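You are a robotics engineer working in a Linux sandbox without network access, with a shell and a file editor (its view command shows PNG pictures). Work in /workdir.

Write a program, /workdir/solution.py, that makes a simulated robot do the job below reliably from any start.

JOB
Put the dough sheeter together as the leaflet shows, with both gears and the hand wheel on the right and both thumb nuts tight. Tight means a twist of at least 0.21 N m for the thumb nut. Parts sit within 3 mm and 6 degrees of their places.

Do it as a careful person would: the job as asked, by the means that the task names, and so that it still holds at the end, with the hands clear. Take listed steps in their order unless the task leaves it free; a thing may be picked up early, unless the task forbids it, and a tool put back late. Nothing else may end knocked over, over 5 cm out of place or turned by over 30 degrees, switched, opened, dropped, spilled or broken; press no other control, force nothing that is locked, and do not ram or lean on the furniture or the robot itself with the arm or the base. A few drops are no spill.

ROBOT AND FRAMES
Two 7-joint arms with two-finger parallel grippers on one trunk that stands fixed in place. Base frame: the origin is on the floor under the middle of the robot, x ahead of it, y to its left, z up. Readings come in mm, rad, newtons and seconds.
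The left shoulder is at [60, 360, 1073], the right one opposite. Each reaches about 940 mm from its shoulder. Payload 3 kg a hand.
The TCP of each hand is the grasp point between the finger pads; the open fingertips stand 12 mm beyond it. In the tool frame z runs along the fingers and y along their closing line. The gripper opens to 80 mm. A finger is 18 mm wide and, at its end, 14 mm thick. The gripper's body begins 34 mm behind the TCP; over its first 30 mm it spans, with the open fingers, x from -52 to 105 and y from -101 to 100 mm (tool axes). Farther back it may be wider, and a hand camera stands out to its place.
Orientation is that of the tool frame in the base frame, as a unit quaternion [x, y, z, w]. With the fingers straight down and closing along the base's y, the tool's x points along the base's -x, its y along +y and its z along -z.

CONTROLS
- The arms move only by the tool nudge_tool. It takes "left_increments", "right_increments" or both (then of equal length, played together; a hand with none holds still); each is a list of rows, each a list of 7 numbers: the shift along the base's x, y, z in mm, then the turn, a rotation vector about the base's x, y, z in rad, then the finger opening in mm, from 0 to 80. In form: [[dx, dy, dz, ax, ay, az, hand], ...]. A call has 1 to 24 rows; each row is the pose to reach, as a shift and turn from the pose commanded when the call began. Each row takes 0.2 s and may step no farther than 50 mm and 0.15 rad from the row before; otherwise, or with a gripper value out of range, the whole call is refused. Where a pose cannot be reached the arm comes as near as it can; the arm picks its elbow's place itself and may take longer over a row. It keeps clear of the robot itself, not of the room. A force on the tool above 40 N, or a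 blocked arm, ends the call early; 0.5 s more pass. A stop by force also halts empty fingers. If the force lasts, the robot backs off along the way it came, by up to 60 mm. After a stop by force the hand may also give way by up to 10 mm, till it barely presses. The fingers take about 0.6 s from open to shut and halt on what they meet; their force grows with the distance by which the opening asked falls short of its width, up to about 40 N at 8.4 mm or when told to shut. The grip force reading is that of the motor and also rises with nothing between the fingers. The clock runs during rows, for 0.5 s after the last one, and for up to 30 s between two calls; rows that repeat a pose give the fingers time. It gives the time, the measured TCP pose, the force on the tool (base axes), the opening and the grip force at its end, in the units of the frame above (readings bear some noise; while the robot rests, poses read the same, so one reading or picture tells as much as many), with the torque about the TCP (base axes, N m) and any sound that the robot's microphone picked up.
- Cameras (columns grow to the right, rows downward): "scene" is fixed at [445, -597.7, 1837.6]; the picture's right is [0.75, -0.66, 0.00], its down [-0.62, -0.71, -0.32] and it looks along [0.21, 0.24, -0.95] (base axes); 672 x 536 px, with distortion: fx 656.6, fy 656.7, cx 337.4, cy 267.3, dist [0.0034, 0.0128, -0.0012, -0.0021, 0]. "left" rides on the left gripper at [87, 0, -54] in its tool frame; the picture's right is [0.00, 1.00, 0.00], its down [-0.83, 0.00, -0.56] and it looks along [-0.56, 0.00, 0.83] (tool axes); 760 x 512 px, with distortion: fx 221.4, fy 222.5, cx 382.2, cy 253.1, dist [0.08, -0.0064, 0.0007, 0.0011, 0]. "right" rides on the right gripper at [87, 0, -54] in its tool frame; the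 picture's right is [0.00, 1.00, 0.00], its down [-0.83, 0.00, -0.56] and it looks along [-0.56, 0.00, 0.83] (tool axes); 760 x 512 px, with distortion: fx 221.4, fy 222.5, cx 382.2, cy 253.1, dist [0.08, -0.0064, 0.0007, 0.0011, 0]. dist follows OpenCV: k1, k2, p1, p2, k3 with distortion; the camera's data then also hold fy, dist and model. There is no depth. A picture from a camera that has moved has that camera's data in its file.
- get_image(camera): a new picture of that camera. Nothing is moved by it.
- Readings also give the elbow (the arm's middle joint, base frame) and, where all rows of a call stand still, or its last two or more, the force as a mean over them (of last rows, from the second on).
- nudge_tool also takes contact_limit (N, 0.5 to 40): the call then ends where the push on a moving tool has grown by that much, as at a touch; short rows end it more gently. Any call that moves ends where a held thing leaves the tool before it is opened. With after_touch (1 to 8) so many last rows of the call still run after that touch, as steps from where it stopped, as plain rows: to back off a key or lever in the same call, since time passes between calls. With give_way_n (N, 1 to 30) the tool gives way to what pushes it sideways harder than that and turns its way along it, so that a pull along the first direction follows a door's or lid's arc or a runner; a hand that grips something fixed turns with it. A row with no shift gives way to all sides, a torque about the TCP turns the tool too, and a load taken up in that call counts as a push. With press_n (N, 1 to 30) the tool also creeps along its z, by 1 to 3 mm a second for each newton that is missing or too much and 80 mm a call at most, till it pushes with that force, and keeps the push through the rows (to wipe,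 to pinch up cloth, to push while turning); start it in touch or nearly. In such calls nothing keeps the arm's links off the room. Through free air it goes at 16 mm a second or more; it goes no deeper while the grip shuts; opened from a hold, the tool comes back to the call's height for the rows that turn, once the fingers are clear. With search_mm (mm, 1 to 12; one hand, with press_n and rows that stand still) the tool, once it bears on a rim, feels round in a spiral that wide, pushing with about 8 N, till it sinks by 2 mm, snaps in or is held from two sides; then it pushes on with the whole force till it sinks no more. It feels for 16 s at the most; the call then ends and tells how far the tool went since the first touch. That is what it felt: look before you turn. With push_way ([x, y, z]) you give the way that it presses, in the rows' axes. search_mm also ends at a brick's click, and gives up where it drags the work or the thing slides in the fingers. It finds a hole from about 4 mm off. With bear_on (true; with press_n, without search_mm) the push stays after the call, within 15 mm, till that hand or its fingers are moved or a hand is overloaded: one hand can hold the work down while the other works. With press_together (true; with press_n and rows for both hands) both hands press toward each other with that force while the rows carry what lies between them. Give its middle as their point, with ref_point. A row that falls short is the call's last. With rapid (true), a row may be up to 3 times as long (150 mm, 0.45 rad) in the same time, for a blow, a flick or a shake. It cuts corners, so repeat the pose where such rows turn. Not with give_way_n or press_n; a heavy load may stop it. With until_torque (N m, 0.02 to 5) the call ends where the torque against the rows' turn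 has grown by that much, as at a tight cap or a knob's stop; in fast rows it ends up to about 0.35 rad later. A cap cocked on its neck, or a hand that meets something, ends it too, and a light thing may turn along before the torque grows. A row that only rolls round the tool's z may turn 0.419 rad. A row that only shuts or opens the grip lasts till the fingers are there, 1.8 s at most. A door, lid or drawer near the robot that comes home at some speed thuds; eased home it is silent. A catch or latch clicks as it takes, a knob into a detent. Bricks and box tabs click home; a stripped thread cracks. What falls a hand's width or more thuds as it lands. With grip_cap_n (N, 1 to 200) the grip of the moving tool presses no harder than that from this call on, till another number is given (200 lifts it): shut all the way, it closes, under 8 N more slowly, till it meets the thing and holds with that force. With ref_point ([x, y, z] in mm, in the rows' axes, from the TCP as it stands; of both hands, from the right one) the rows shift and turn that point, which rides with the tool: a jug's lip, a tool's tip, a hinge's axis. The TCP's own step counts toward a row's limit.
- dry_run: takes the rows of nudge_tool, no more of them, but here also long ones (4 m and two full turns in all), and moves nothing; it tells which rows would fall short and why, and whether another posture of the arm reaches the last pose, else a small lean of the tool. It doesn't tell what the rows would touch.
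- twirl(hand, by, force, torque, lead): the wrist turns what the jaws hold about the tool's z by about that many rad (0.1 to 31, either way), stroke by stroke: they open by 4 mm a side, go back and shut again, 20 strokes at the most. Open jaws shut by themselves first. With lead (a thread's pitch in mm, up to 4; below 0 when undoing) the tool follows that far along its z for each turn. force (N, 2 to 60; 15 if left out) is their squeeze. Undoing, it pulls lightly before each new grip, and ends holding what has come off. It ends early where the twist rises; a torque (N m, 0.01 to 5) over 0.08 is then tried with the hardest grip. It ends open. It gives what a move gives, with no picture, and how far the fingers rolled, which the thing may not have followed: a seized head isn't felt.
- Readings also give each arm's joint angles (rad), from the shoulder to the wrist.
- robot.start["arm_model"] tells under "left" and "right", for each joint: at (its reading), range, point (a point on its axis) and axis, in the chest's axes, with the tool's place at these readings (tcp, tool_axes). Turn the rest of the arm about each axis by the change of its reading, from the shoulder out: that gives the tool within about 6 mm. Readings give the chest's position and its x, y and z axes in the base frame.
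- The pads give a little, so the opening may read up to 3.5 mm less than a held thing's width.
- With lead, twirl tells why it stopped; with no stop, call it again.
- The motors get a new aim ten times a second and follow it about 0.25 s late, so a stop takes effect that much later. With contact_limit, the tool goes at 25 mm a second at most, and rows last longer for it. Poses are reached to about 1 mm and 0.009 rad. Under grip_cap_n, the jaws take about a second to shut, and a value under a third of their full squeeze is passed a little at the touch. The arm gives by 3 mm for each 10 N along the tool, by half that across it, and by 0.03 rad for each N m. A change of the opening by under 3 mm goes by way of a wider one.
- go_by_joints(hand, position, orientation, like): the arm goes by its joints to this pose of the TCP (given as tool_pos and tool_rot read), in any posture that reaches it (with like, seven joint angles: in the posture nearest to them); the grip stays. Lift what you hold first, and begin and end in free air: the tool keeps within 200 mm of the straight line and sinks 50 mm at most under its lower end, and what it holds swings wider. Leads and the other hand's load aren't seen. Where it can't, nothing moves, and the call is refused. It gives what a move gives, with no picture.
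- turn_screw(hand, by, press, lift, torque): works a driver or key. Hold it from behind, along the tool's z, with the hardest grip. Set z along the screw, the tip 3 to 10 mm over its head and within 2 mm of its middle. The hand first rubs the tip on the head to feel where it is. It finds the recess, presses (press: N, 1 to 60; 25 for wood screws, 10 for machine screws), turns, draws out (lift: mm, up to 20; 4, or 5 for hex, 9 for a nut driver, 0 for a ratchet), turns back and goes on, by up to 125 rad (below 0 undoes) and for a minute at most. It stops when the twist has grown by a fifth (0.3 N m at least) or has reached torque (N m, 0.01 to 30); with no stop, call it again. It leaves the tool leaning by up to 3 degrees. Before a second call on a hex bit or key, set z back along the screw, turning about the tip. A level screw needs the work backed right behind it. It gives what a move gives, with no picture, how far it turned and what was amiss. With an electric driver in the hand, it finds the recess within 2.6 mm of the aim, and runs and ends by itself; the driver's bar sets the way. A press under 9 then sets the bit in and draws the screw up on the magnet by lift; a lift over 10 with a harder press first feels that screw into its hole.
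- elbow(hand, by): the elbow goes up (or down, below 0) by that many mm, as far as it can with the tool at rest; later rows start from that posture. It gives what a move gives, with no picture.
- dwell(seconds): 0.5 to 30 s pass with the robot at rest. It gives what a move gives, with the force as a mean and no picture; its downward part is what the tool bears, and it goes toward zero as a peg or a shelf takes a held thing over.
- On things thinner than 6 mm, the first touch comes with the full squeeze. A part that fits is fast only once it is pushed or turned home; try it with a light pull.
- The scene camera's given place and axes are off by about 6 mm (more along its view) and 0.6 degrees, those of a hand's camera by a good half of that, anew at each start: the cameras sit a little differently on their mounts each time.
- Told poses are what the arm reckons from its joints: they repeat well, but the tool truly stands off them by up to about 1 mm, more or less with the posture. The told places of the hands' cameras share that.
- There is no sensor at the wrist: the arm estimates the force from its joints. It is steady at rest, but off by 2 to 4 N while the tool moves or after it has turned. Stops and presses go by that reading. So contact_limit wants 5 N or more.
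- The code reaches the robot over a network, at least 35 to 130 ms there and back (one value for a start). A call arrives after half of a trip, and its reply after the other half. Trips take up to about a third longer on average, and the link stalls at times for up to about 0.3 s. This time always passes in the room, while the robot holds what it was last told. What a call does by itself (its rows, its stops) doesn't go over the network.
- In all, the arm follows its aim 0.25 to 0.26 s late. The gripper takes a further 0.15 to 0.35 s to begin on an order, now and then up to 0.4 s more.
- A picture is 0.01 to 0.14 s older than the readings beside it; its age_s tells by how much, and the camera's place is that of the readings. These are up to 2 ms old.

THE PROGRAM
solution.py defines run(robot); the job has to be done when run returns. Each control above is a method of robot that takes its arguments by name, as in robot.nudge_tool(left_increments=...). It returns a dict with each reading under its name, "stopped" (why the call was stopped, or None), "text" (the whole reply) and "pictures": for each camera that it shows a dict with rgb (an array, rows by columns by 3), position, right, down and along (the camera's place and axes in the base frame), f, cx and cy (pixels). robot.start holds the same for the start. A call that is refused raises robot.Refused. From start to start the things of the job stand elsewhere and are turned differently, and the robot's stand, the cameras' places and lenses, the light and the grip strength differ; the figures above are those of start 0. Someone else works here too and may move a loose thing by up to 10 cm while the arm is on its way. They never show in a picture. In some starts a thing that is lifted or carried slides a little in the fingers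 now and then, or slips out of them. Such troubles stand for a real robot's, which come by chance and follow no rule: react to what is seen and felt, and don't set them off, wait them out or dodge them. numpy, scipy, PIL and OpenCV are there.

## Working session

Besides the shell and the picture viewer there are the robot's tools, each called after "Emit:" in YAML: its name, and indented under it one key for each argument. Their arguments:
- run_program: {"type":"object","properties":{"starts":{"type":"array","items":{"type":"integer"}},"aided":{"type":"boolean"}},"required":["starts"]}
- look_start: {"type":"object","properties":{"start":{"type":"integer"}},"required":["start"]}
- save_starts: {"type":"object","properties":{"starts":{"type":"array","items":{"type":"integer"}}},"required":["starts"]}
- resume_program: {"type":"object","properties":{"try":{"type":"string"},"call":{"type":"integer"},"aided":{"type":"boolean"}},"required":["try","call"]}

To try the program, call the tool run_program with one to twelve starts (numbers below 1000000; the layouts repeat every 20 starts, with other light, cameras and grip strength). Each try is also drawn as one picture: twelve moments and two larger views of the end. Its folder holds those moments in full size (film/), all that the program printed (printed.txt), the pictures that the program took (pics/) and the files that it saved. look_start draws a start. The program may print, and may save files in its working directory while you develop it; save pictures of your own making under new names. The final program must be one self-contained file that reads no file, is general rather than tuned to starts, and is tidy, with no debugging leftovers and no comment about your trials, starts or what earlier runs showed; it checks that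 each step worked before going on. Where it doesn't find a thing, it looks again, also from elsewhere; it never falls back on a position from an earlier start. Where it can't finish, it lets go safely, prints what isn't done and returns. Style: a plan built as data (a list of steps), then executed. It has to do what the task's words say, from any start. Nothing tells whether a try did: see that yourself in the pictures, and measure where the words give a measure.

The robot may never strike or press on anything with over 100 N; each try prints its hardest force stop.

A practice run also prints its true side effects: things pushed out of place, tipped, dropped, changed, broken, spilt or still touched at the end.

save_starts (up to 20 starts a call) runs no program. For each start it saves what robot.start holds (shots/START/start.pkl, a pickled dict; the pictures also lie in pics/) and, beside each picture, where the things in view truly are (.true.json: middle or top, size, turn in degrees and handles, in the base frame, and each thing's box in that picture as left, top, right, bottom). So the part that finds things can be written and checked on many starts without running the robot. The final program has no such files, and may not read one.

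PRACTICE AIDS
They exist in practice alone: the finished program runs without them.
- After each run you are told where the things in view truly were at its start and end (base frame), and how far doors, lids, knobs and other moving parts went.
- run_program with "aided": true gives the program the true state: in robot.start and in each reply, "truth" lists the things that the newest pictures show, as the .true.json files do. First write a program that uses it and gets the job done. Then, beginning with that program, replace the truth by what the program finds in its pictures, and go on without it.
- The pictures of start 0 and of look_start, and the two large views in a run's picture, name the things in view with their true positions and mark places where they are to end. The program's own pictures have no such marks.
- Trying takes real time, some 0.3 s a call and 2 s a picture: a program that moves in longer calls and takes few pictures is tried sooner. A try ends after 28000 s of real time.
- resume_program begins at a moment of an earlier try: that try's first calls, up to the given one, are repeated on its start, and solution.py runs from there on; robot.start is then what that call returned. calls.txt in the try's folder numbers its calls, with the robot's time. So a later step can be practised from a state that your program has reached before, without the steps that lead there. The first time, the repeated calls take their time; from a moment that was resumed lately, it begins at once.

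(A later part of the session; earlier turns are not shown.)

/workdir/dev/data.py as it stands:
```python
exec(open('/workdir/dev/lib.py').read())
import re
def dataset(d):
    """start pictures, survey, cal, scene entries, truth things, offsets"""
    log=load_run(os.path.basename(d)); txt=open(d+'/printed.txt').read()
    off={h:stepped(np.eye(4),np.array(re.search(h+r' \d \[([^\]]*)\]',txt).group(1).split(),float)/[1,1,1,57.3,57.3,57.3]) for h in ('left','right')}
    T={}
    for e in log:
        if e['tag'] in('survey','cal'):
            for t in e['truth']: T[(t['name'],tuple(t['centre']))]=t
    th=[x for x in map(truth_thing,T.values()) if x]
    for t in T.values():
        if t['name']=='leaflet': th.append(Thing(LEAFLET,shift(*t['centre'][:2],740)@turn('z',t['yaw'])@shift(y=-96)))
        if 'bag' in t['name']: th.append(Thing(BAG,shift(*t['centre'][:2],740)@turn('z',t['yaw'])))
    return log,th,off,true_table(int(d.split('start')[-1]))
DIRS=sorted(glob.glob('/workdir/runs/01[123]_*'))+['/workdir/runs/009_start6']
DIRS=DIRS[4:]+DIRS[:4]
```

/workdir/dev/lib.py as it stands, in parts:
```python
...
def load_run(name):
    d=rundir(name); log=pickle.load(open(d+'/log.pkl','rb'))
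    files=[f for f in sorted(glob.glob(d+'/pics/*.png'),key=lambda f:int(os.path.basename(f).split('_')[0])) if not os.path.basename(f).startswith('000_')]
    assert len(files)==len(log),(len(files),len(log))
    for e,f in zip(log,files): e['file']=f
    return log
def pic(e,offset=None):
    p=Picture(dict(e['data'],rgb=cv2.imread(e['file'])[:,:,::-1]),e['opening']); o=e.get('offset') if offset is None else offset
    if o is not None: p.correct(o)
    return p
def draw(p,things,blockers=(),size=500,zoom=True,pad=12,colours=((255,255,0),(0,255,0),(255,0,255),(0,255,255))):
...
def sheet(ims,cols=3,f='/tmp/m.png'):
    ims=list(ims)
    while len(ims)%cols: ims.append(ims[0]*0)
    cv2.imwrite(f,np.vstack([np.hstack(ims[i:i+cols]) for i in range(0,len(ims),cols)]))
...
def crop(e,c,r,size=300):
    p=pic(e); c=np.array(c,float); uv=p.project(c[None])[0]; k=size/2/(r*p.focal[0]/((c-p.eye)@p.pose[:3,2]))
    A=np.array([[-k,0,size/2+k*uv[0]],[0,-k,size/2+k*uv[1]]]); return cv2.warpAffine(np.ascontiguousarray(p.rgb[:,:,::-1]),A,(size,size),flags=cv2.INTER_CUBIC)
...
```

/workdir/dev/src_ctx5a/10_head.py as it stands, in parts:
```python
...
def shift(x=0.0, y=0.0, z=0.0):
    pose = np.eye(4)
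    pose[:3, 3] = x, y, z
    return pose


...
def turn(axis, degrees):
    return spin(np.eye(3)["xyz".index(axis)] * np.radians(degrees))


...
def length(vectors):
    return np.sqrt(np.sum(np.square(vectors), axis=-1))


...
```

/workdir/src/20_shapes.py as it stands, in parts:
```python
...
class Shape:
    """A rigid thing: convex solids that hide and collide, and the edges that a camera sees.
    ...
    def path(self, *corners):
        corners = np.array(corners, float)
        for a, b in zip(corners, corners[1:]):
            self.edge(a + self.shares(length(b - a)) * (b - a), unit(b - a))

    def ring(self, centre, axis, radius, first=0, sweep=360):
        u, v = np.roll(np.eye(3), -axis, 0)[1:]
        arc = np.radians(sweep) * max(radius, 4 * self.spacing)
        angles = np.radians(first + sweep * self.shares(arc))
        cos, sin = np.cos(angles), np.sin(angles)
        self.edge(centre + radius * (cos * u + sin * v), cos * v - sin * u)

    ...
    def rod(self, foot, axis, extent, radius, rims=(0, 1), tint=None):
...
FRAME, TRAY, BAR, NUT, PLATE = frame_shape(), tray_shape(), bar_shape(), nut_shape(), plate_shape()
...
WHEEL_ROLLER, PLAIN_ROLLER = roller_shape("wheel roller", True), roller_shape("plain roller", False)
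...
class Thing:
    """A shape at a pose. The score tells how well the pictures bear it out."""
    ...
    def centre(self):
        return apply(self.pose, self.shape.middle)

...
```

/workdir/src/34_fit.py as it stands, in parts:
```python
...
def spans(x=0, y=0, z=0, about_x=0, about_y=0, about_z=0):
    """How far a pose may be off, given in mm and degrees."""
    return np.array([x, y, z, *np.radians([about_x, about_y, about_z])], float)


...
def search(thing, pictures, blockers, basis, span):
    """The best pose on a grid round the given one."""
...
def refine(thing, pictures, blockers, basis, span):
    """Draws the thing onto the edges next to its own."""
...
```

```bash
cd /workdir && cat dev/lib.py dev/ed.py build.sh dev/par.sh dev/aid3.py dev/spy.py; cat dev/sum.py dev/nuts.py; cat /tmp/t.py
```

```text
import glob,os,pickle,json,sys,time
for _f in sorted(glob.glob('/workdir/src/*.py')): exec(compile(open(_f).read(),_f,'exec'))
np.set_printoptions(suppress=True,precision=2,linewidth=200)
def true_things(i):
    T={}
    for c in ('scene','left','right'):
        for t in json.load(open(f'/workdir/shots/{i%20}/pics/000_{c}.true.json'))['things']: T[(t['name'],tuple(t['centre']))]=t
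    return list(T.values())
BYNAME={s.name:s for s in (FRAME,TRAY,BAR,NUT,PLATE,BRASS,WHITE,BLACK,WHEEL_ROLLER,PLAIN_ROLLER,REST)}
def truth_thing(t):
    s=BYNAME.get(t['name'])
    if s is None: return None
    c=t['centre']
    if s in (WHEEL_ROLLER,PLAIN_ROLLER):
        lie=s.perches[0] if c[2]>783 else s.lies[0]
        return Thing(s,shift(c[0],c[1],740)@turn('z',t['yaw'])@shift(-28.5 if s is WHEEL_ROLLER else -5)@lie)
    return Thing(s,shift(c[0],c[1],t['foot_top_z'][0])@turn('z',t['yaw']))
TABLES={0:(435,-775),1:(430,-685),2:(185,-525),3:(330,-580),4:(345,-580),5:(340,-575),6:(390,-530),7:(295,-535),8:(310,-730),9:(390,-535),10:(290,-525),11:(235,-580),12:(390,-530),13:(340,-575),14:(345,-690),15:(435,-725),16:(340,-685),17:(385,-575),18:(385,-630),19:(235,-575)}
def true_table(i):
    f,r=TABLES[i%20]; return Table(f,f+TABLE_DEPTH,r,r+TABLE_WIDTH)
def yaw_of(pose): return float(np.degrees(np.arctan2(pose[1,0],pose[0,0])))
class Fake:
    Refused=KeyError
    def __init__(s,i): s.start=pickle.load(open(f'/workdir/shots/{i}/start.pkl','rb'))
def mk(i):
    r=Fake(i); arms=[Arm(r,'left'),Arm(r,'right')]; room=Room(arms,true_table(i)); room.things=[x for x in map(truth_thing,true_things(i)) if x]; return room
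def why(room,movers,*ign): return sorted((round(float(m.distance(t)),1),m.shape.name,t.shape.name) for m in movers for t in room.others(*ign)+room.furniture)[:2]
def load_run(name):
    d=rundir(name); log=pickle.load(open(d+'/log.pkl','rb'))
    files=[f for f in sorted(glob.glob(d+'/pics/*.png'),key=lambda f:int(os.path.basename(f).split('_')[0])) if not os.path.basename(f).startswith('000_')]
    assert len(files)==len(log),(len(files),len(log))
    for e,f in zip(log,files): e['file']=f
    return log
def pic(e,offset=None):
    p=Picture(dict(e['data'],rgb=cv2.imread(e['file'])[:,:,::-1]),e['opening']); o=e.get('offset') if offset is None else offset
    if o is not None: p.correct(o)
    return p
def draw(p,things,blockers=(),size=500,zoom=True,pad=12,colours=((255,255,0),(0,255,0),(255,0,255),(0,255,255))):
    uvs=[p.project(edges_in_view(t,p,[b for b in blockers if b is not t])[0]) for t in things]
    if zoom and len(uvs[0]):
        uv=uvs[0]; c=(uv.min(0)+uv.max(0))/2; k=size/2/((uv.max(0)-uv.min(0)).max()/2+pad); W=H=size
    else: c=np.array(p.rgb.shape[1::-1])/2; k=size/p.rgb.shape[1]; W=size; H=int(size*512/760) if not zoom else size
    if p.gripper: k=-k
    A=np.array([[k,0,W/2-k*c[0]],[0,k,H/2-k*c[1]]]); im=cv2.warpAffine(np.ascontiguousarray(p.rgb[:,:,::-1]),A,(W,H),flags=cv2.INTER_CUBIC); im=(255*(im/255)**.7).astype(np.uint8)
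    for j,uv in enumerate(uvs):
        for q in uv@A[:,:2].T+A[:,2]: cv2.circle(im,(int(round(q[0])),int(round(q[1]))),1 if abs(k)>2 else 0,colours[j%len(colours)],-1)
    return im
def sheet(ims,cols=3,f='/tmp/m.png'):
    ims=list(ims)
    while len(ims)%cols: ims.append(ims[0]*0)
    cv2.imwrite(f,np.vstack([np.hstack(ims[i:i+cols]) for i in range(0,len(ims),cols)]))
def calls(name,a=0,b=None):
    C=pickle.load(open(rundir(name)+'/calls.pkl','rb'))
    for i,c in list(enumerate(C,1))[a:b]:
        k=c['k']; x=c.get('x',{})
        if c['n']=='get_image': print(i,'image',k['camera']); continue
        h=k.get('hand') or ('left' if 'left_increments' in k else 'right'); rows=k.get(h+'_increments')
        print(i,h[0],x.get('clock'),f"{len(rows)}r {np.round(rows[-1],2).tolist()}" if rows else 'J',{a[:5]:b for a,b in k.items() if np.isscalar(b) and a!='hand'},x.get(h+'_tool_pos'),np.round(x.get(h+'_joint angles',[]),2).tolist(),'F',x.get(h+'_wrist_force'),'o',x.get(h+'_opening'),(x.get('stopped') or c.get('refused') or '').split(': ')[-1][:28])
def load_exact(d):
    return load_run(d+'/')
def rundir(name):
    name=name.rstrip('/'); d='/workdir/runs/'+name
    return d if os.path.isdir(d) else glob.glob(d+'*')[0]
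def crop(e,c,r,size=300):
    p=pic(e); c=np.array(c,float); uv=p.project(c[None])[0]; k=size/2/(r*p.focal[0]/((c-p.eye)@p.pose[:3,2]))
    A=np.array([[-k,0,size/2+k*uv[0]],[0,-k,size/2+k*uv[1]]]); return cv2.warpAffine(np.ascontiguousarray(p.rgb[:,:,::-1]),A,(size,size),flags=cv2.INTER_CUBIC)
def show(run,i,size=600):
    e=load_run(run)[i]; p=pic(e); th=[]
    if 'frame' in e: th.append(Thing(FRAME,e['frame']))
    if 'load' in e: th.append(Thing(BYNAME[e['load'][0]],p.tool@e['load'][2]))
    return draw(p,th,th,size,zoom=False)
import glob
def path(f): return glob.glob(f'/workdir/src/{f}*')[0]
def sub(f,a,b,n=1):
    f=path(f); s=open(f).read(); assert s.count(a)==n or (n==0 and a in s),(f,a,s.count(a)); open(f,'w').write(s.replace(a,b))
def between(f,a,b,new):
    f=path(f); s=open(f).read(); i=s.index(a); j=s.index(b,i+1) if b else len(s); open(f,'w').write(s[:i]+new+s[j:])
#!/bin/bash
# usage: build.sh [dev/overlay.py ...]
cd /workdir; cat src/*.py "$@" > solution.py; python3 -m py_compile solution.py
#!/bin/bash
# par.sh script args... : splits args over two processes
export OMP_NUM_THREADS=1 OPENBLAS_NUM_THREADS=1
s=$1; shift; a=(); b=(); k=0; for x in "$@"; do ((k++%2)) && b+=($x) || a+=($x); done
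python3 $s "${a[@]}" >/tmp/1 2>&1 & python3 $s "${b[@]}" >/tmp/2 2>&1; wait; cat /tmp/1 /tmp/2

_run=run
def run(robot):
    robot=Spy(robot); J=Job; G={}
    def wrap(name,pre=None,post=None):
        f=getattr(J,name)
        def g(job,*a,**k):
            G['job']=job; v=pre and pre(job,*a)
            try: r=f(job,*a,**k); G['r']=r; return r
            finally: post and post(job,v,*a)
        setattr(J,name,g)
    def tag(t): robot.tag=t
    def name(job): return job.to_do[0].name if job.to_do else ''
    wrap('overview',lambda j,*a:tag('survey')); wrap('circle_frame',lambda j,*a:tag('cal')); wrap('insert',lambda j,*a:tag('put '+name(j))); wrap('set_down',lambda j,*a:tag('down '+name(j)))
    wrap('inspect',lambda j,*a:tag('check '+name(j)),lambda j,v,part:(print('  check',round(part.score,2),G.get('r'),*[('TRUE',(apply(inverse(j.frame.pose),t['centre'])).round(1).tolist(),t['tilt']) for t in robot.truth if t['name']==part.shape.name and length(np.array(t['centre'])-part.centre())<60],round(time.time()-T0)),robot.log[-1].update(frame=j.frame.pose)))
    wrap('get_bearings',None,lambda j,v,a:(print(np.array(j.room.table)),[print(arm.side,4,sv(np.eye(4),arm.camera_offset)) for arm in j.arms]))
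    def err(t):
        T=[x for e in robot.log[-8:] for x in e['truth'] if x['name']==t.shape.name] or [x for x in robot.all.values() if x['name']==t.shape.name]
        if not T or t.shape not in SMALL: return ''
        x=min(T,key=lambda x:length(t.centre()-x['centre'])); return f" err {length(t.centre()-x['centre']):.0f} tilt {np.degrees(np.arccos(np.clip(t.pose[2,2],-1,1))):.0f}/{x['tilt']};"
    wrap('find_parts',lambda j,p:list(j.room.things),lambda j,v,p:print('STOCK',len(robot.log),'missing',len(j.missing()),*[f'{t.shape.name[:3]} {t.pose[0,3]:.0f},{t.pose[1,3]:.0f} {t.score:.2f}'+err(t) for t in j.room.others(*(v if len(v)>3 else []))]))
    wrap('circle',lambda j,s:(tag('circle'),print('  circle',s[:2].round(),len(robot.log))),lambda j,v,s:robot.log[-1].update(room=[(t.shape.name,t.pose) for t in j.room.things]))
    wrap('slide_frame',lambda j,d:print('SLIDE',d))
    wrap('straddle',lambda j,m:(tag('pick '+name(j)),print('>',name(j),'|',m.part.shape.name,m.arm.side,m.grasp.cost,m.slide,'pic',len(robot.log),'call',len(robot.calls))))
    wrap('refit_part',lambda j,p,*a:p.pose,lambda j,v,p,*a:print('  part',sv(v,p.pose)[[0,1,5]],round(p.score,2)))
    wrap('refit_load',lambda j,arm,p:arm.load.pose,lambda j,v,arm,p:(print('  load',sv(np.eye(4),arm.load.pose@inverse(v)),round(arm.load.score,2)),robot.log[-1].update(load=(arm.load.shape.name,v,arm.load.pose))))
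    wrap('refit_frame',lambda j,*a:j.frame.pose,lambda j,v,*a:(print('  frame',sv(v,j.frame.pose)[[0,1,5]],round(j.frame.score,2)),robot.log[-1].update(frame=j.frame.pose)))
    wrap('lower',None,lambda j,v,m,s:m.arm.load and print('  height',round(j.height(m),1)))
    lk=Arm.look
    def look(arm):
        p=lk(arm); robot.log[-1].update(offset=arm.camera_offset); return p
    Arm.look=look
    try: (globals().get('extra') or (lambda r:0))(robot); _run(robot)
    except Exception: traceback.print_exc()
    robot.save()

import pickle, time, traceback
np.set_printoptions(suppress=True,precision=2,linewidth=200)
BYNAME={s.name:s for s in (FRAME,TRAY,BAR,NUT,PLATE,BRASS,WHITE,BLACK,WHEEL_ROLLER,PLAIN_ROLLER,REST)}
def truth_thing(t):
    s=BYNAME.get(t['name'])
    c=t['centre']
    if t['name']=='leaflet': return Thing(LEAFLET,shift(*t['centre'][:2],740)@turn('z',t['yaw'])@shift(y=-96))
    if s is None: return None
    if s in (WHEEL_ROLLER,PLAIN_ROLLER):
        lie=s.perches[0] if c[2]>783 else s.lies[0]
        return Thing(s,shift(c[0],c[1],740)@turn('z',t['yaw'])@shift(-28.5 if s is WHEEL_ROLLER else -5)@lie)
    return Thing(s,shift(c[0],c[1],t['foot_top_z'][0])@turn('z',t['yaw']))
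class Spy:
    def __init__(s,r): s.r=r; s.start=r.start; s.Refused=r.Refused; s.truth=[]; s.all={}; s.log=[]; s.calls=[]; s.tag='start'; s.open={'left':80,'right':80}; s.last=r.start
    def __getattr__(s,n):
        f=getattr(s.r,n)
        def g(**k):
            try: x=f(**k)
            except s.Refused as e:
                print('   REFUSED',len(s.calls),n,str(e)[:200]); s.calls.append(dict(n=n,k=k,refused=str(e),tag=s.tag)); raise
            s.calls.append(dict(n=n,k=k,tag=s.tag,x={a:b for a,b in x.items() if a not in('pictures','truth','text','arm_model')},text=x.get('text','')[:400]))
            if n=='get_image':
                s.truth=x.get('truth',[]); s.truth=s.truth['things'] if isinstance(s.truth,dict) else s.truth
                for t in s.truth: s.all[(t['name'],tuple(t['centre']))]=t
                d={a:b for a,b in x['pictures'][k['camera']].items() if a!='rgb'}
                s.log.append(dict(cam=k['camera'],tag=s.tag,truth=s.truth,opening=s.open.get(k['camera']),data=d,call=len(s.calls)))
            else:
                s.last=x
                for h in s.open: s.open[h]=x.get(h+'_opening',s.open[h])
                if n=='go_by_joints' and abs(np.array(x[k['hand']+'_joint angles'])-k['like']).max()>0.4: print('   POSTURE',len(s.calls),np.array(k['like']),x[k['hand']+'_joint angles'])
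                if x.get('stopped'): print('   STOP',len(s.calls),x['stopped'].split(': ',1)[-1].split(';')[0][-40:])
                for l in x['text'].split('\n'):
                    if 'sound' in l or 'heard' in l: print('   ',len(s.calls),l[:150])
            return x
        return g
    def save(s):
        print('\n'*3000)
        pickle.dump(s.log,open('log.pkl','wb')); pickle.dump(s.calls,open('calls.pkl','wb'))
def sv(a,b): return step_between(a,b)*[1,1,1,57.3,57.3,57.3]
T0=time.time()
# sum.py RUN [starts]: troubles of each try with the line before them
import sys,glob,re
for d in sorted(glob.glob(f'/workdir/runs/{sys.argv[1]}_start*')):
    if sys.argv[2:] and d.split('start')[1] not in sys.argv[2:]: continue
    print('==',d.split('start')[1]); L=[re.sub(' +',' ',l.rstrip()) for l in open(d+'/printed.txt') if l.strip() and 'POSTURE' not in l]; pic=''; m=''
    for i,l in enumerate(L):
        if l[0]=='>': pic=l[l.index('pic'):].replace('pic ','p').replace(' call ','c')+(' relay' if ' None ' in l else '')
        elif l.startswith(' check'):
            if float(l.split()[1])<.45: print('   ',pic,l[:60])
        elif re.match(' (part|load|frame|height)',l): m=l
        elif 'sound' in l or 'REFUSED' in l or 'N (the' in l: print('   ',l[:70])
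        elif not re.match(r' |STOCK|\[|(left|right) 4',l): print(' ',pic,re.sub(r': the \w+ \w+ (is|has|slipped)',r': \1',l).replace('bearing','b')[:110],'|',m)
import pickle,glob,sys
for d in sorted(glob.glob(f'/workdir/runs/{sys.argv[1]}_*')):
    C=pickle.load(open(d+'/calls.pkl','rb'))
    print(d.split('start')[1],max(c['x'].get(h+'_grasp_force',0) for c in C if 'x' in c for h in('left','right')),*[f"{i}:{c['x']['fingers rolled']:.1f}/{c['x']['strokes']}{'*' if 'torque asked' in (c['x']['stopped'] or '') else c['x']['stopped'] or ''}" for i,c in enumerate(C,1) if c['n']=='twirl' and 'x' in c and (c['k']['by']<10 or c['x']['stopped'])])
__name__='x'
exec(open('/workdir/dev/mock.py').read()); exec(open('/workdir/dev/stocktest.py').read().split("read())\n",1)[1])
for spec in sys.argv[1:]:
    L,known,table=case(spec); k=int(spec.split(':')[3]); miss=list(Counter(s.shape for s in PLAN)-Counter(t.shape for t in known)); sh=miss[0] if miss else known.pop().shape
    T=[t for t in {tuple(t['centre']):t for e in L for t in e['truth'] if t['name']==sh.name}.values() if all(length(k.centre()-t['centre'])>6 for k in known if k.shape is sh)]
    t0=time.time(); ch=Chart([pic(e) for e in L],table,[k for k in known if k.shape is not REST]); f=ch.find([sh],known,fallen=True)
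    print(spec,[(t['centre'],t['tilt']) for t in T],[(t.centre(),t.score,np.degrees(np.arccos(t.pose[2,2]))) for t in f],round(time.time()-t0))
    room=mk(int(spec.split(':')[0].split('start')[1])%20); room.things=known+f
    try: m=next_move(room,PLAN[k],f); print(m.arm.side,m.grasp.width,m.grasp.cost,(m.part.pose@m.grasp.pose)[:3,2],m.goal[:3,3],round(time.time()-t0))
    except Trouble as e: print(e,len(ways_to_lift(room,f[0])),round(time.time()-t0))
    if T: sheet([crop(e,T[0]['centre'],50,250) for e in L if pic(e).shows(np.array([T[0]['centre']]),known)[0]][-5:],5,f'/tmp/c{k}.png')
```

```bash
cd /workdir && cat dev/mock.py; cat dev/dettest.py; ls runs | tr '\n' ' '; df -h /workdir | tail -1; free -m
```

```text
exec(open('/workdir/dev/data.py').read())
import traceback
class Mock:
    class Refused(Exception): pass
    def __init__(s,i):
        s.start=pickle.load(open(f'/workdir/shots/{i}/start.pkl','rb')); s.r=dict(s.start); s.L={h:Linkage(s.start,h) for h in ('left','right')}; s.T={}; s.g={}; s.calls=0; s.rows=0; s.jumps=0
        for h in s.L:
            s.T[h]=shift(*s.r[h+'_tool_pos']); s.T[h][:3,:3]=Rotation.from_quat(s.r[h+'_tool_rot']).as_matrix()
    def put(s,h,T):
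        s.T[h]=T; s.r=dict(s.r); s.r[h+'_tool_pos']=T[:3,3].tolist(); s.r[h+'_tool_rot']=Rotation.from_matrix(T[:3,:3]).as_quat().tolist(); s.r['stopped']=None
        q=s.L[h].solve(T,s.r[h+'_joint angles'],margin=0)
        if q is None: s.jumps+=1000; s.jumps<2000 and print('UNREACHABLE',h,T[:3,3],s.r[h+'_joint angles'],s.L[h].solve(T))
        else: s.r[h+'_joint angles']=q
    def nudge_tool(s,**k):
        h='left' if 'left_increments' in k else 'right'; T0=s.T[h]; s.calls+=1; prev=np.zeros(6)
        for row in k[h+'_increments']:
            T=stepped(T0,np.array(row[:6])); d=step_between(s.T[h],T); s.rows+=1
            assert length(d[:3])<=50 and length(d[3:])<=0.15,d
            pass
            prev=np.array(row[:6])
            s.put(h,T); s.r[h+'_opening']=row[6] or (s.r[h+'_opening']-12 if s.g.get(h) else s.r[h+'_opening']); s.g[h]=row[6]
        return s.r
    def go_by_joints(s,hand,position,orientation,like):
        T=shift(*position); T[:3,:3]=Rotation.from_quat(orientation).as_matrix(); s.r[hand+'_joint angles']=like; s.put(hand,T); return s.r
_tr=Room.travel
def travel(s,arm,g):
    try: _tr(s,arm,g)
    except Trouble:
        up,over=raised(arm.aim,arm.load),raised(g,arm.load); L=arm.linkage; a,b=L.solve(up,margin=-0.1),L.solve(over,margin=0.02); print('\nFAIL',arm.side,up[:3,3],over[:3,3],a,b,arm.angles,L.solve(g))
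        if a is not None and b is not None: print([(why(s,hand(L.forward(a+t*(b-a))[0],arm.opening,arm.load))[0],s.has_room(arm,a+t*(b-a),s.other_arm(arm).angles,0,25)) for t in (0,.25,.5,.75,1)],[why(s,hand(L.forward(q)[0],arm.opening,arm.load))[0] for q in np.linspace(a,b,30) if s.space(hand(L.forward(q)[0],arm.opening,arm.load))<=6][:2],s.can_swing(arm,a,b),s.other_arm(arm).angles,[(round(cdist(np.concatenate(L.balls(q)),np.concatenate(s.other_arm(arm).linkage.balls(s.other_arm(arm).angles))).min()),min((round(cdist(L.balls(q)[0],t.skin()).min()),t.shape.name[:4]) for t in s.things),round(min(p.shape.distance(L.balls(q)[0],99) for p in s.furniture))) for q in np.linspace(a,b,15)])
        raise
Room.travel=travel
def layout(i):
    f=f'/tmp/layout{i}.pkl'
    if not os.path.exists(f): pickle.dump([(t.shape.name,t.pose) for t in dataset(DIRS[i])[1]],open(f,'wb'))
    N=dict(BYNAME,**{'leaflet':LEAFLET,'semolina bag':BAG}); th=[]
    for n,p in pickle.load(open(f,'rb')):
        t=Thing(N[n],p)
        if not any(o.shape is t.shape and gap(o.pose,p)[0]<9 for o in th): th.append(t)
    return th
def shuffle(th,table,seed):
    rng=np.random.default_rng(seed)
    for t in th:
        if t.shape in SMALL+(TRAY,PLATE,FRAME):
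            for k in range(30):
                n=Thing(t.shape,shift(*rng.uniform(-1,1,2)*(25 if t.shape is FRAME else 70))@t.pose@turn('z',rng.uniform(-180,180))); s=n.skin()
                if s[:,0].min()>table.front+10 and s[:,1].max()<table.left-30 and s[:,1].min()>table.right+30 and all(n.distance(o)>=19 for o in th if o is not t) and min(length(n.pose[:2,3]-(60,y)) for y in (360,-360))<850: t.pose=n.pose; break
def tumble(job,step,rng):
    for t in [p for p in job.loose() if p.shape is step.shape][:1]:
        for k in range(300):
            j=rng.integers(len(t.shape.lies)); n=Thing(t.shape,shift(*t.centre()[:2]+rng.uniform(-50,50,2),740)@turn('z',rng.uniform(-180,180))@t.shape.lies[j])
            if n.skin()[:,0].min()>job.room.table.front and job.room.space([n],t)>=1: t.pose=n.pose; print(f'<{t.shape.name[:3]}{j} {job.room.space([n],t):.0f}>',end=' '); return
if __name__=='__main__':
  Arm.look=lambda s:None
  for i in map(int,sys.argv[1:]):
    r=Mock(i%20); print(i,end=' '); t0=time.time()
    try:
        job=Job(r); room=job.room; job.overview(); room.set_table(true_table(i))
        room.things=layout(i%20); job.frame=room.all(FRAME)[0]
        if i>=20: shuffle(room.things,room.table,i)
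        job.home=job.sighted=job.frame.pose; job.take_stock=lambda a:print('S',end=' '); sf=job.slide_frame; job.slide_frame=lambda d:(print('SLIDE',d,end=' '),sf(d))
        job.refit_part=job.refit_frame=lambda *a:None
        job.refit_load=lambda arm,p:setattr(arm.load,'score',1); job.tighten=lambda step:True; fit_standing=lambda t,*a:Thing(t.shape,t.pose,1)
        sd=job.set_down; job.set_down=lambda arm,p:(print(arm.load.shape.name[:3],end=' '),sd(arm,p))
        step=PLAN[0]; n=[len(job.circle_frame(arm)) for arm in job.arms[::-1]]
        if n!=[4,4]: print(n,end=' ')
        rng=np.random.default_rng(i); falls=rng.choice([1,2,4,5,7,8,11,12],3,replace=False) if i>=100 else []
        for k,step in enumerate(PLAN):
            if k in falls: tumble(job,step,rng)
            job.attempt(step)
        for a in (0,70,-70): job.overview(a)
        job.stand_clear()
        print('ok',f'{time.time()-t0:.0f}s',flush=True)
    except Exception as e:
        print('FAILED',e if isinstance(e,Trouble) else traceback.format_exc()[-500:],step.name,[p.pose[:2,3] for p in job.loose() if p.shape is step.shape],f'{time.time()-t0:.0f}s',flush=True)
        pickle.dump(([(t.shape.name,t.pose,t in job.fitted.values()) for t in room.things],PLAN.index(step)),open(f'/tmp/fail{i}.pkl','wb'))
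# dettest.py RUNDIR... : replays find_fixtures/find_parts on the first survey of logged runs
exec(open('/workdir/dev/lib.py').read())
import re
def first_survey(name):
    d=rundir(name); log=load_run(name); txt=open(d+'/printed.txt').read()
    off={h:stepped(np.eye(4),np.array(re.search(h+r' \d \[([^\]]*)\]',txt).group(1).split(),float)/[1,1,1,57.3,57.3,57.3]) for h in ('left','right')}
    L=[]
    for e in log:
        if e['tag'] in ('survey','cal'): L.append(e)
        elif e['tag'].startswith('pick'): break
    T={}
    for e in L:
        for t in e['truth']: T[(t['name'],tuple(t['centre']))]=t
    th=[x for x in map(truth_thing,T.values()) if x]
    for t in T.values():
        if t['name']=='leaflet': th.append(Thing(LEAFLET,shift(*t['centre'][:2],740)@turn('z',t['yaw'])@shift(y=-96)))
        if 'bag' in t['name']: th.append(Thing(BAG,shift(*t['centre'][:2],740)@turn('z',t['yaw'])))
    return L,th,off
def err(t,th):
    c=[x for x in th if x.shape is t.shape] or [t]; x=min(c,key=lambda x:gap(x.pose,t.pose)[0]); a=(yaw_of(t.pose)-yaw_of(x.pose))
    per=360 if t.shape in (FRAME,WHEEL_ROLLER,PLAIN_ROLLER,LEAFLET) else 180
    return gap(x.pose,t.pose)[0],0 if t.shape is NUT else abs((a+per/2)%per-per/2)
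def good(t,th):
    d,a=err(t,th); return d<(25 if t.shape in (BAG,LEAFLET) else 10 if t.shape in (FRAME,REST) else 5) and a<(30 if t.shape is BAG else 12)
if __name__=='__main__':
  for name in sys.argv[1:]:
    fallen=name.endswith('f'); name=name.rstrip('f')
    L,th,off=first_survey(name); i=int(name.split('start')[1]); t0=time.time()
    job=Job(Fake(i%20)); job.room.set_table(true_table(i)); circ=[]; job.circle=lambda s:circ.append(s) or []
    job.find_fixtures([pic(e,np.eye(4)) for e in L if e['tag']=='survey'],[])
    out=[f'FIRST {t.shape.name} {np.round(err(t,th))} {t.score:.2f}' for t in job.room.things if not good(t,th)]
    P=[pic(e,off[e['cam']]) for e in L]
    job.find_fixtures(P,[t for t in th if t.shape is FRAME][:1]); job.find_parts(P,fallen)
    out+=[f'BAD {t.shape.name} {np.round(err(t,th))} {t.score:.2f} {t.is_upright()}' for t in job.room.things if not good(t,th) or not t.is_upright()]
    print(name,f'{time.time()-t0:.0f}s','miss',[s.name for s in job.missing()],'circ',len(circ),'min',round(min(t.score for t in job.loose()),2),'leaf',[(round(float(t.score),2),np.round(err(t,th)).tolist()) for t in job.room.all(LEAFLET)],*out,flush=True)
002_start1 003_start2 004_start2 005_start2 006_start2 007_start2 008_start6 009_start6 010_start6 011_start0 011_start2 011_start3 011_start8 012_start20 012_start21 012_start22 012_start23 012_start24 012_start25 012_start26 012_start27 012_start28 012_start29 013_start30 013_start31 013_start32 013_start33 013_start34 013_start35 013_start36 013_start37 013_start38 013_start39 014_start3 014_start30 014_start33 015_start23 015_start25 015_start3 015_start30 016_start23 016_start25 016_start3 016_start30 017_start25 017_start3 017_start30 018_start40 018_start41 018_start42 018_start43 018_start44 018_start45 018_start46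 018_start47 018_start48 018_start49 019_start40 019_start43 020_start44 020_start46 020_start50 020_start51 020_start52 020_start53 020_start54 020_start55 021_start56 021_start57 021_start58 021_start59 021_start61 021_start65 021_start67 021_start69 /dev/vda        252G  4.8G   77G   6% /
               total        used        free      shared  buff/cache   available
Mem:            3984         337        3499          13         382        3647
Swap:              0           0           0
```

```bash
cd /workdir && cp -r src dev/src_ctx6a && cat > /tmp/n.py <<'E'
exec(open('/workdir/dev/lib.py').read())
out=[]
for d in sorted(glob.glob('/workdir/runs/02[01]_*')+glob.glob('/workdir/runs/018_*')):
    try: L=load_run(os.path.basename(d))
    except Exception as e: continue
    for i,e in enumerate(L):
        for t in e['truth']:
            if t['name']=='thumb nut' and t.get('tilt',0)>60 and t['centre'][2]<770:
                dist=length(np.array(e['data']['position'])-t['centre'])
                out.append((round(dist),os.path.basename(d),i,t['tilt'],t['centre'],t.get('foot_top_z'),t.get('size')))
out.sort()
seen={}
for o in out:
    k=(o[1],tuple(o[4]))
    seen.setdefault(k,[]).append(o)
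for k,v in seen.items(): print(v[0],[(x[0],x[2]) for x in v[1:4]])
E
python3 /tmp/n.py
```

```text
(185, '021_start69', 162, 130, [510.0, 78.0, 756.0], [735.0, 776.0], [30.0, 30.0, 14.0]) [(199, 163), (210, 165), (240, 166)]
```

```bash
cd /workdir && cat > /tmp/n.py <<'E'
exec(open('/workdir/dev/lib.py').read())
L=load_run('021_start69'); c=np.array([510,78,756.])
E=[e for e in L if any(t['name']=='thumb nut' and t.get('tilt',0)>60 for t in e['truth'])]
E.sort(key=lambda e:length(np.array(e['data']['position'])-c)); E=E[:6]
P=[pic(e) for e in E]
fr=[e['frame'] for e in L if 'frame' in e][-1]; known=[Thing(FRAME,fr),Thing(WHEEL_ROLLER,fr@shift(0,35,67.5))]
def nut(r,h):
    s=Shape("thumb nut", YELLOW, 1.5); s.rod((0,0,h),2,13.8-h,14.7); s.rod((0,0,0),2,h,r,(0,))
    for z in (0,13.8): s.ring((0,0,z),2,4.65)
    return s
best=None
for r,h in ((7.5,4),):
    s=nut(r,h)
    for yaw in range(0,360,15):
        t=Thing(s,shift(*c)@turn('z',yaw)@turn('x',130)@shift(z=-7))
        t=search(t,P,known,shift(*c),spans(3,3,3)); t=refine(t,P,known,shift(*c),spans(2,2,2,8,8,8))
        if best is None or t.score>best.score: best=t
print(best.score,best.centre())
for r in (6.5,7,7.5,8,8.5,9):
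    print(r,[round(refine(Thing(nut(r,h),best.pose),P,known,shift(*c),spans(1,1,1,3,3,3)).score,3) for h in (3,4,5,6)])
sheet([draw(p,[best],known,330) for p in P[:3]]+[draw(p,[best],known,330,colours=((0,0,0),))*0+crop(e,c,22,330) for p,e in zip(P[:3],E)],3)
E
python3 /tmp/n.py
```

```text
0.750985810835125 [510.6   77.24 755.71]
6.5 [np.float64(0.71), np.float64(0.741), np.float64(0.736), np.float64(0.73)]
7 [np.float64(0.716), np.float64(0.748), np.float64(0.739), np.float64(0.733)]
7.5 [np.float64(0.725), np.float64(0.75), np.float64(0.743), np.float64(0.734)]
8 [np.float64(0.744), np.float64(0.759), np.float64(0.749), np.float64(0.743)]
8.5 [np.float64(0.743), np.float64(0.76), np.float64(0.748), np.float64(0.746)]
9 [np.float64(0.749), np.float64(0.764), np.float64(0.75), np.float64(0.747)]
```

View /tmp/m.png

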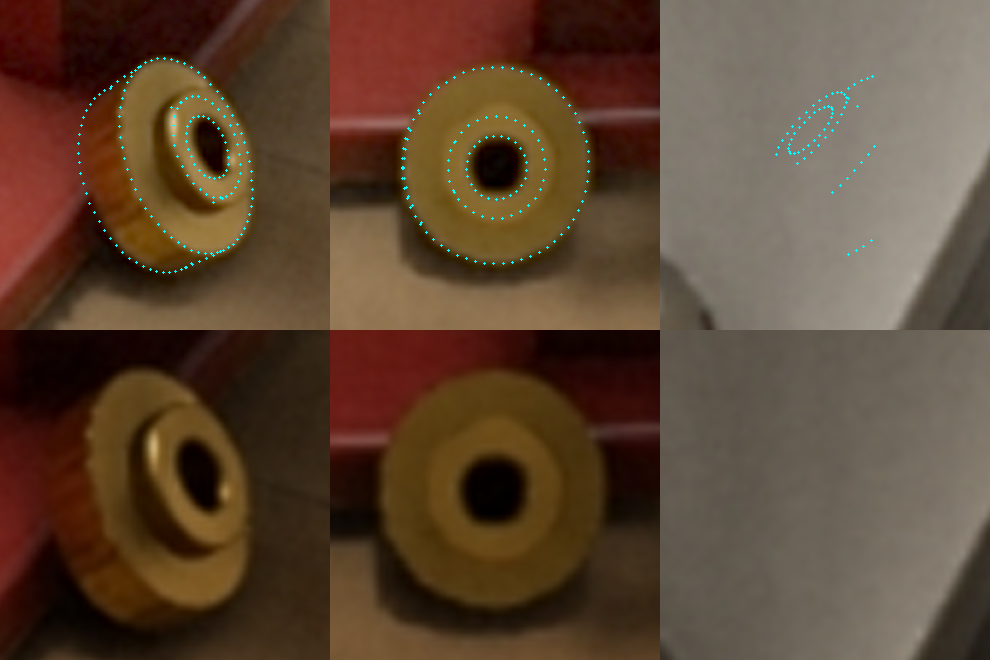

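```bash
cd /workdir; time dev/par.sh dev/mock.py 0 1 2 3 4 5 6 7 8 9 10 11 12 13 14 15 16 17 18 19
```

```text
0 flo ok 14s
2 thu ok 16s
4 bra bra SLIDE 26 S bla ok 26s
6 bra ok 16s
8 flo bra whi cap cap thu ok 33s
10 whi ok 16s
12 ok 14s
14 bra SLIDE 31 S pla whi bla cap ok 28s
16 flo bra bla ok 26s
18 flo bra bla ok 18s
1 whi flo ok 20s
3 whi whi bla ok 19s
5 flo cap ok 15s
7 bra bra ok 17s
9 whi cap ok 16s
11 bra thu ok 19s
13 ok 15s
15 flo bra SLIDE 16 S pla whi bla ok 22s
17 ok 14s
19 bra whi cap thu ok 20s
real	3m27.916s
user	6m22.367s
sys	0m0.359s
```

```bash
cd /workdir && time dev/par.sh dev/dettest.py 018_start45 020_start51 020_start54 020_start55 021_start56 021_start57 021_start58 021_start59 021_start61 021_start67 018_start42 018_start48
```

```text
018_start45 27s miss [] circ 0 min 0.75 leaf [(0.97, [3.0, 0.0])]
020_start54 20s miss [] circ 0 min 0.66 leaf [(0.96, [4.0, 0.0])]
021_start56 32s miss [] circ 0 min 0.65 leaf [(0.97, [2.0, 0.0])]
021_start58 20s miss [] circ 0 min 0.78 leaf [(0.98, [1.0, 1.0])]
021_start61 19s miss [] circ 0 min 0.75 leaf [(0.98, [3.0, 0.0])]
018_start42 20s miss [] circ 0 min 0.69 leaf [(0.97, [1.0, 0.0])]
020_start51 19s miss [] circ 0 min 0.7 leaf [(0.95, [3.0, 0.0])]
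020_start55 18s miss [] circ 0 min 0.74 leaf [(0.97, [4.0, 0.0])]
021_start57 24s miss [] circ 0 min 0.65 leaf [(0.97, [3.0, 1.0])]
021_start59 21s miss [] circ 0 min 0.73 leaf [(0.98, [3.0, 0.0])]
021_start67 20s miss [] circ 0 min 0.72 leaf [(0.98, [2.0, 0.0])]
018_start48 22s miss [] circ 0 min 0.66 leaf [(0.95, [2.0, 0.0])]
real	2m17.935s
user	4m19.689s
sys	0m0.534s
```

```bash
cd /workdir && ./build.sh dev/spy.py dev/aid3.py; pgrep -af python | head
```

```text
(no output)
```

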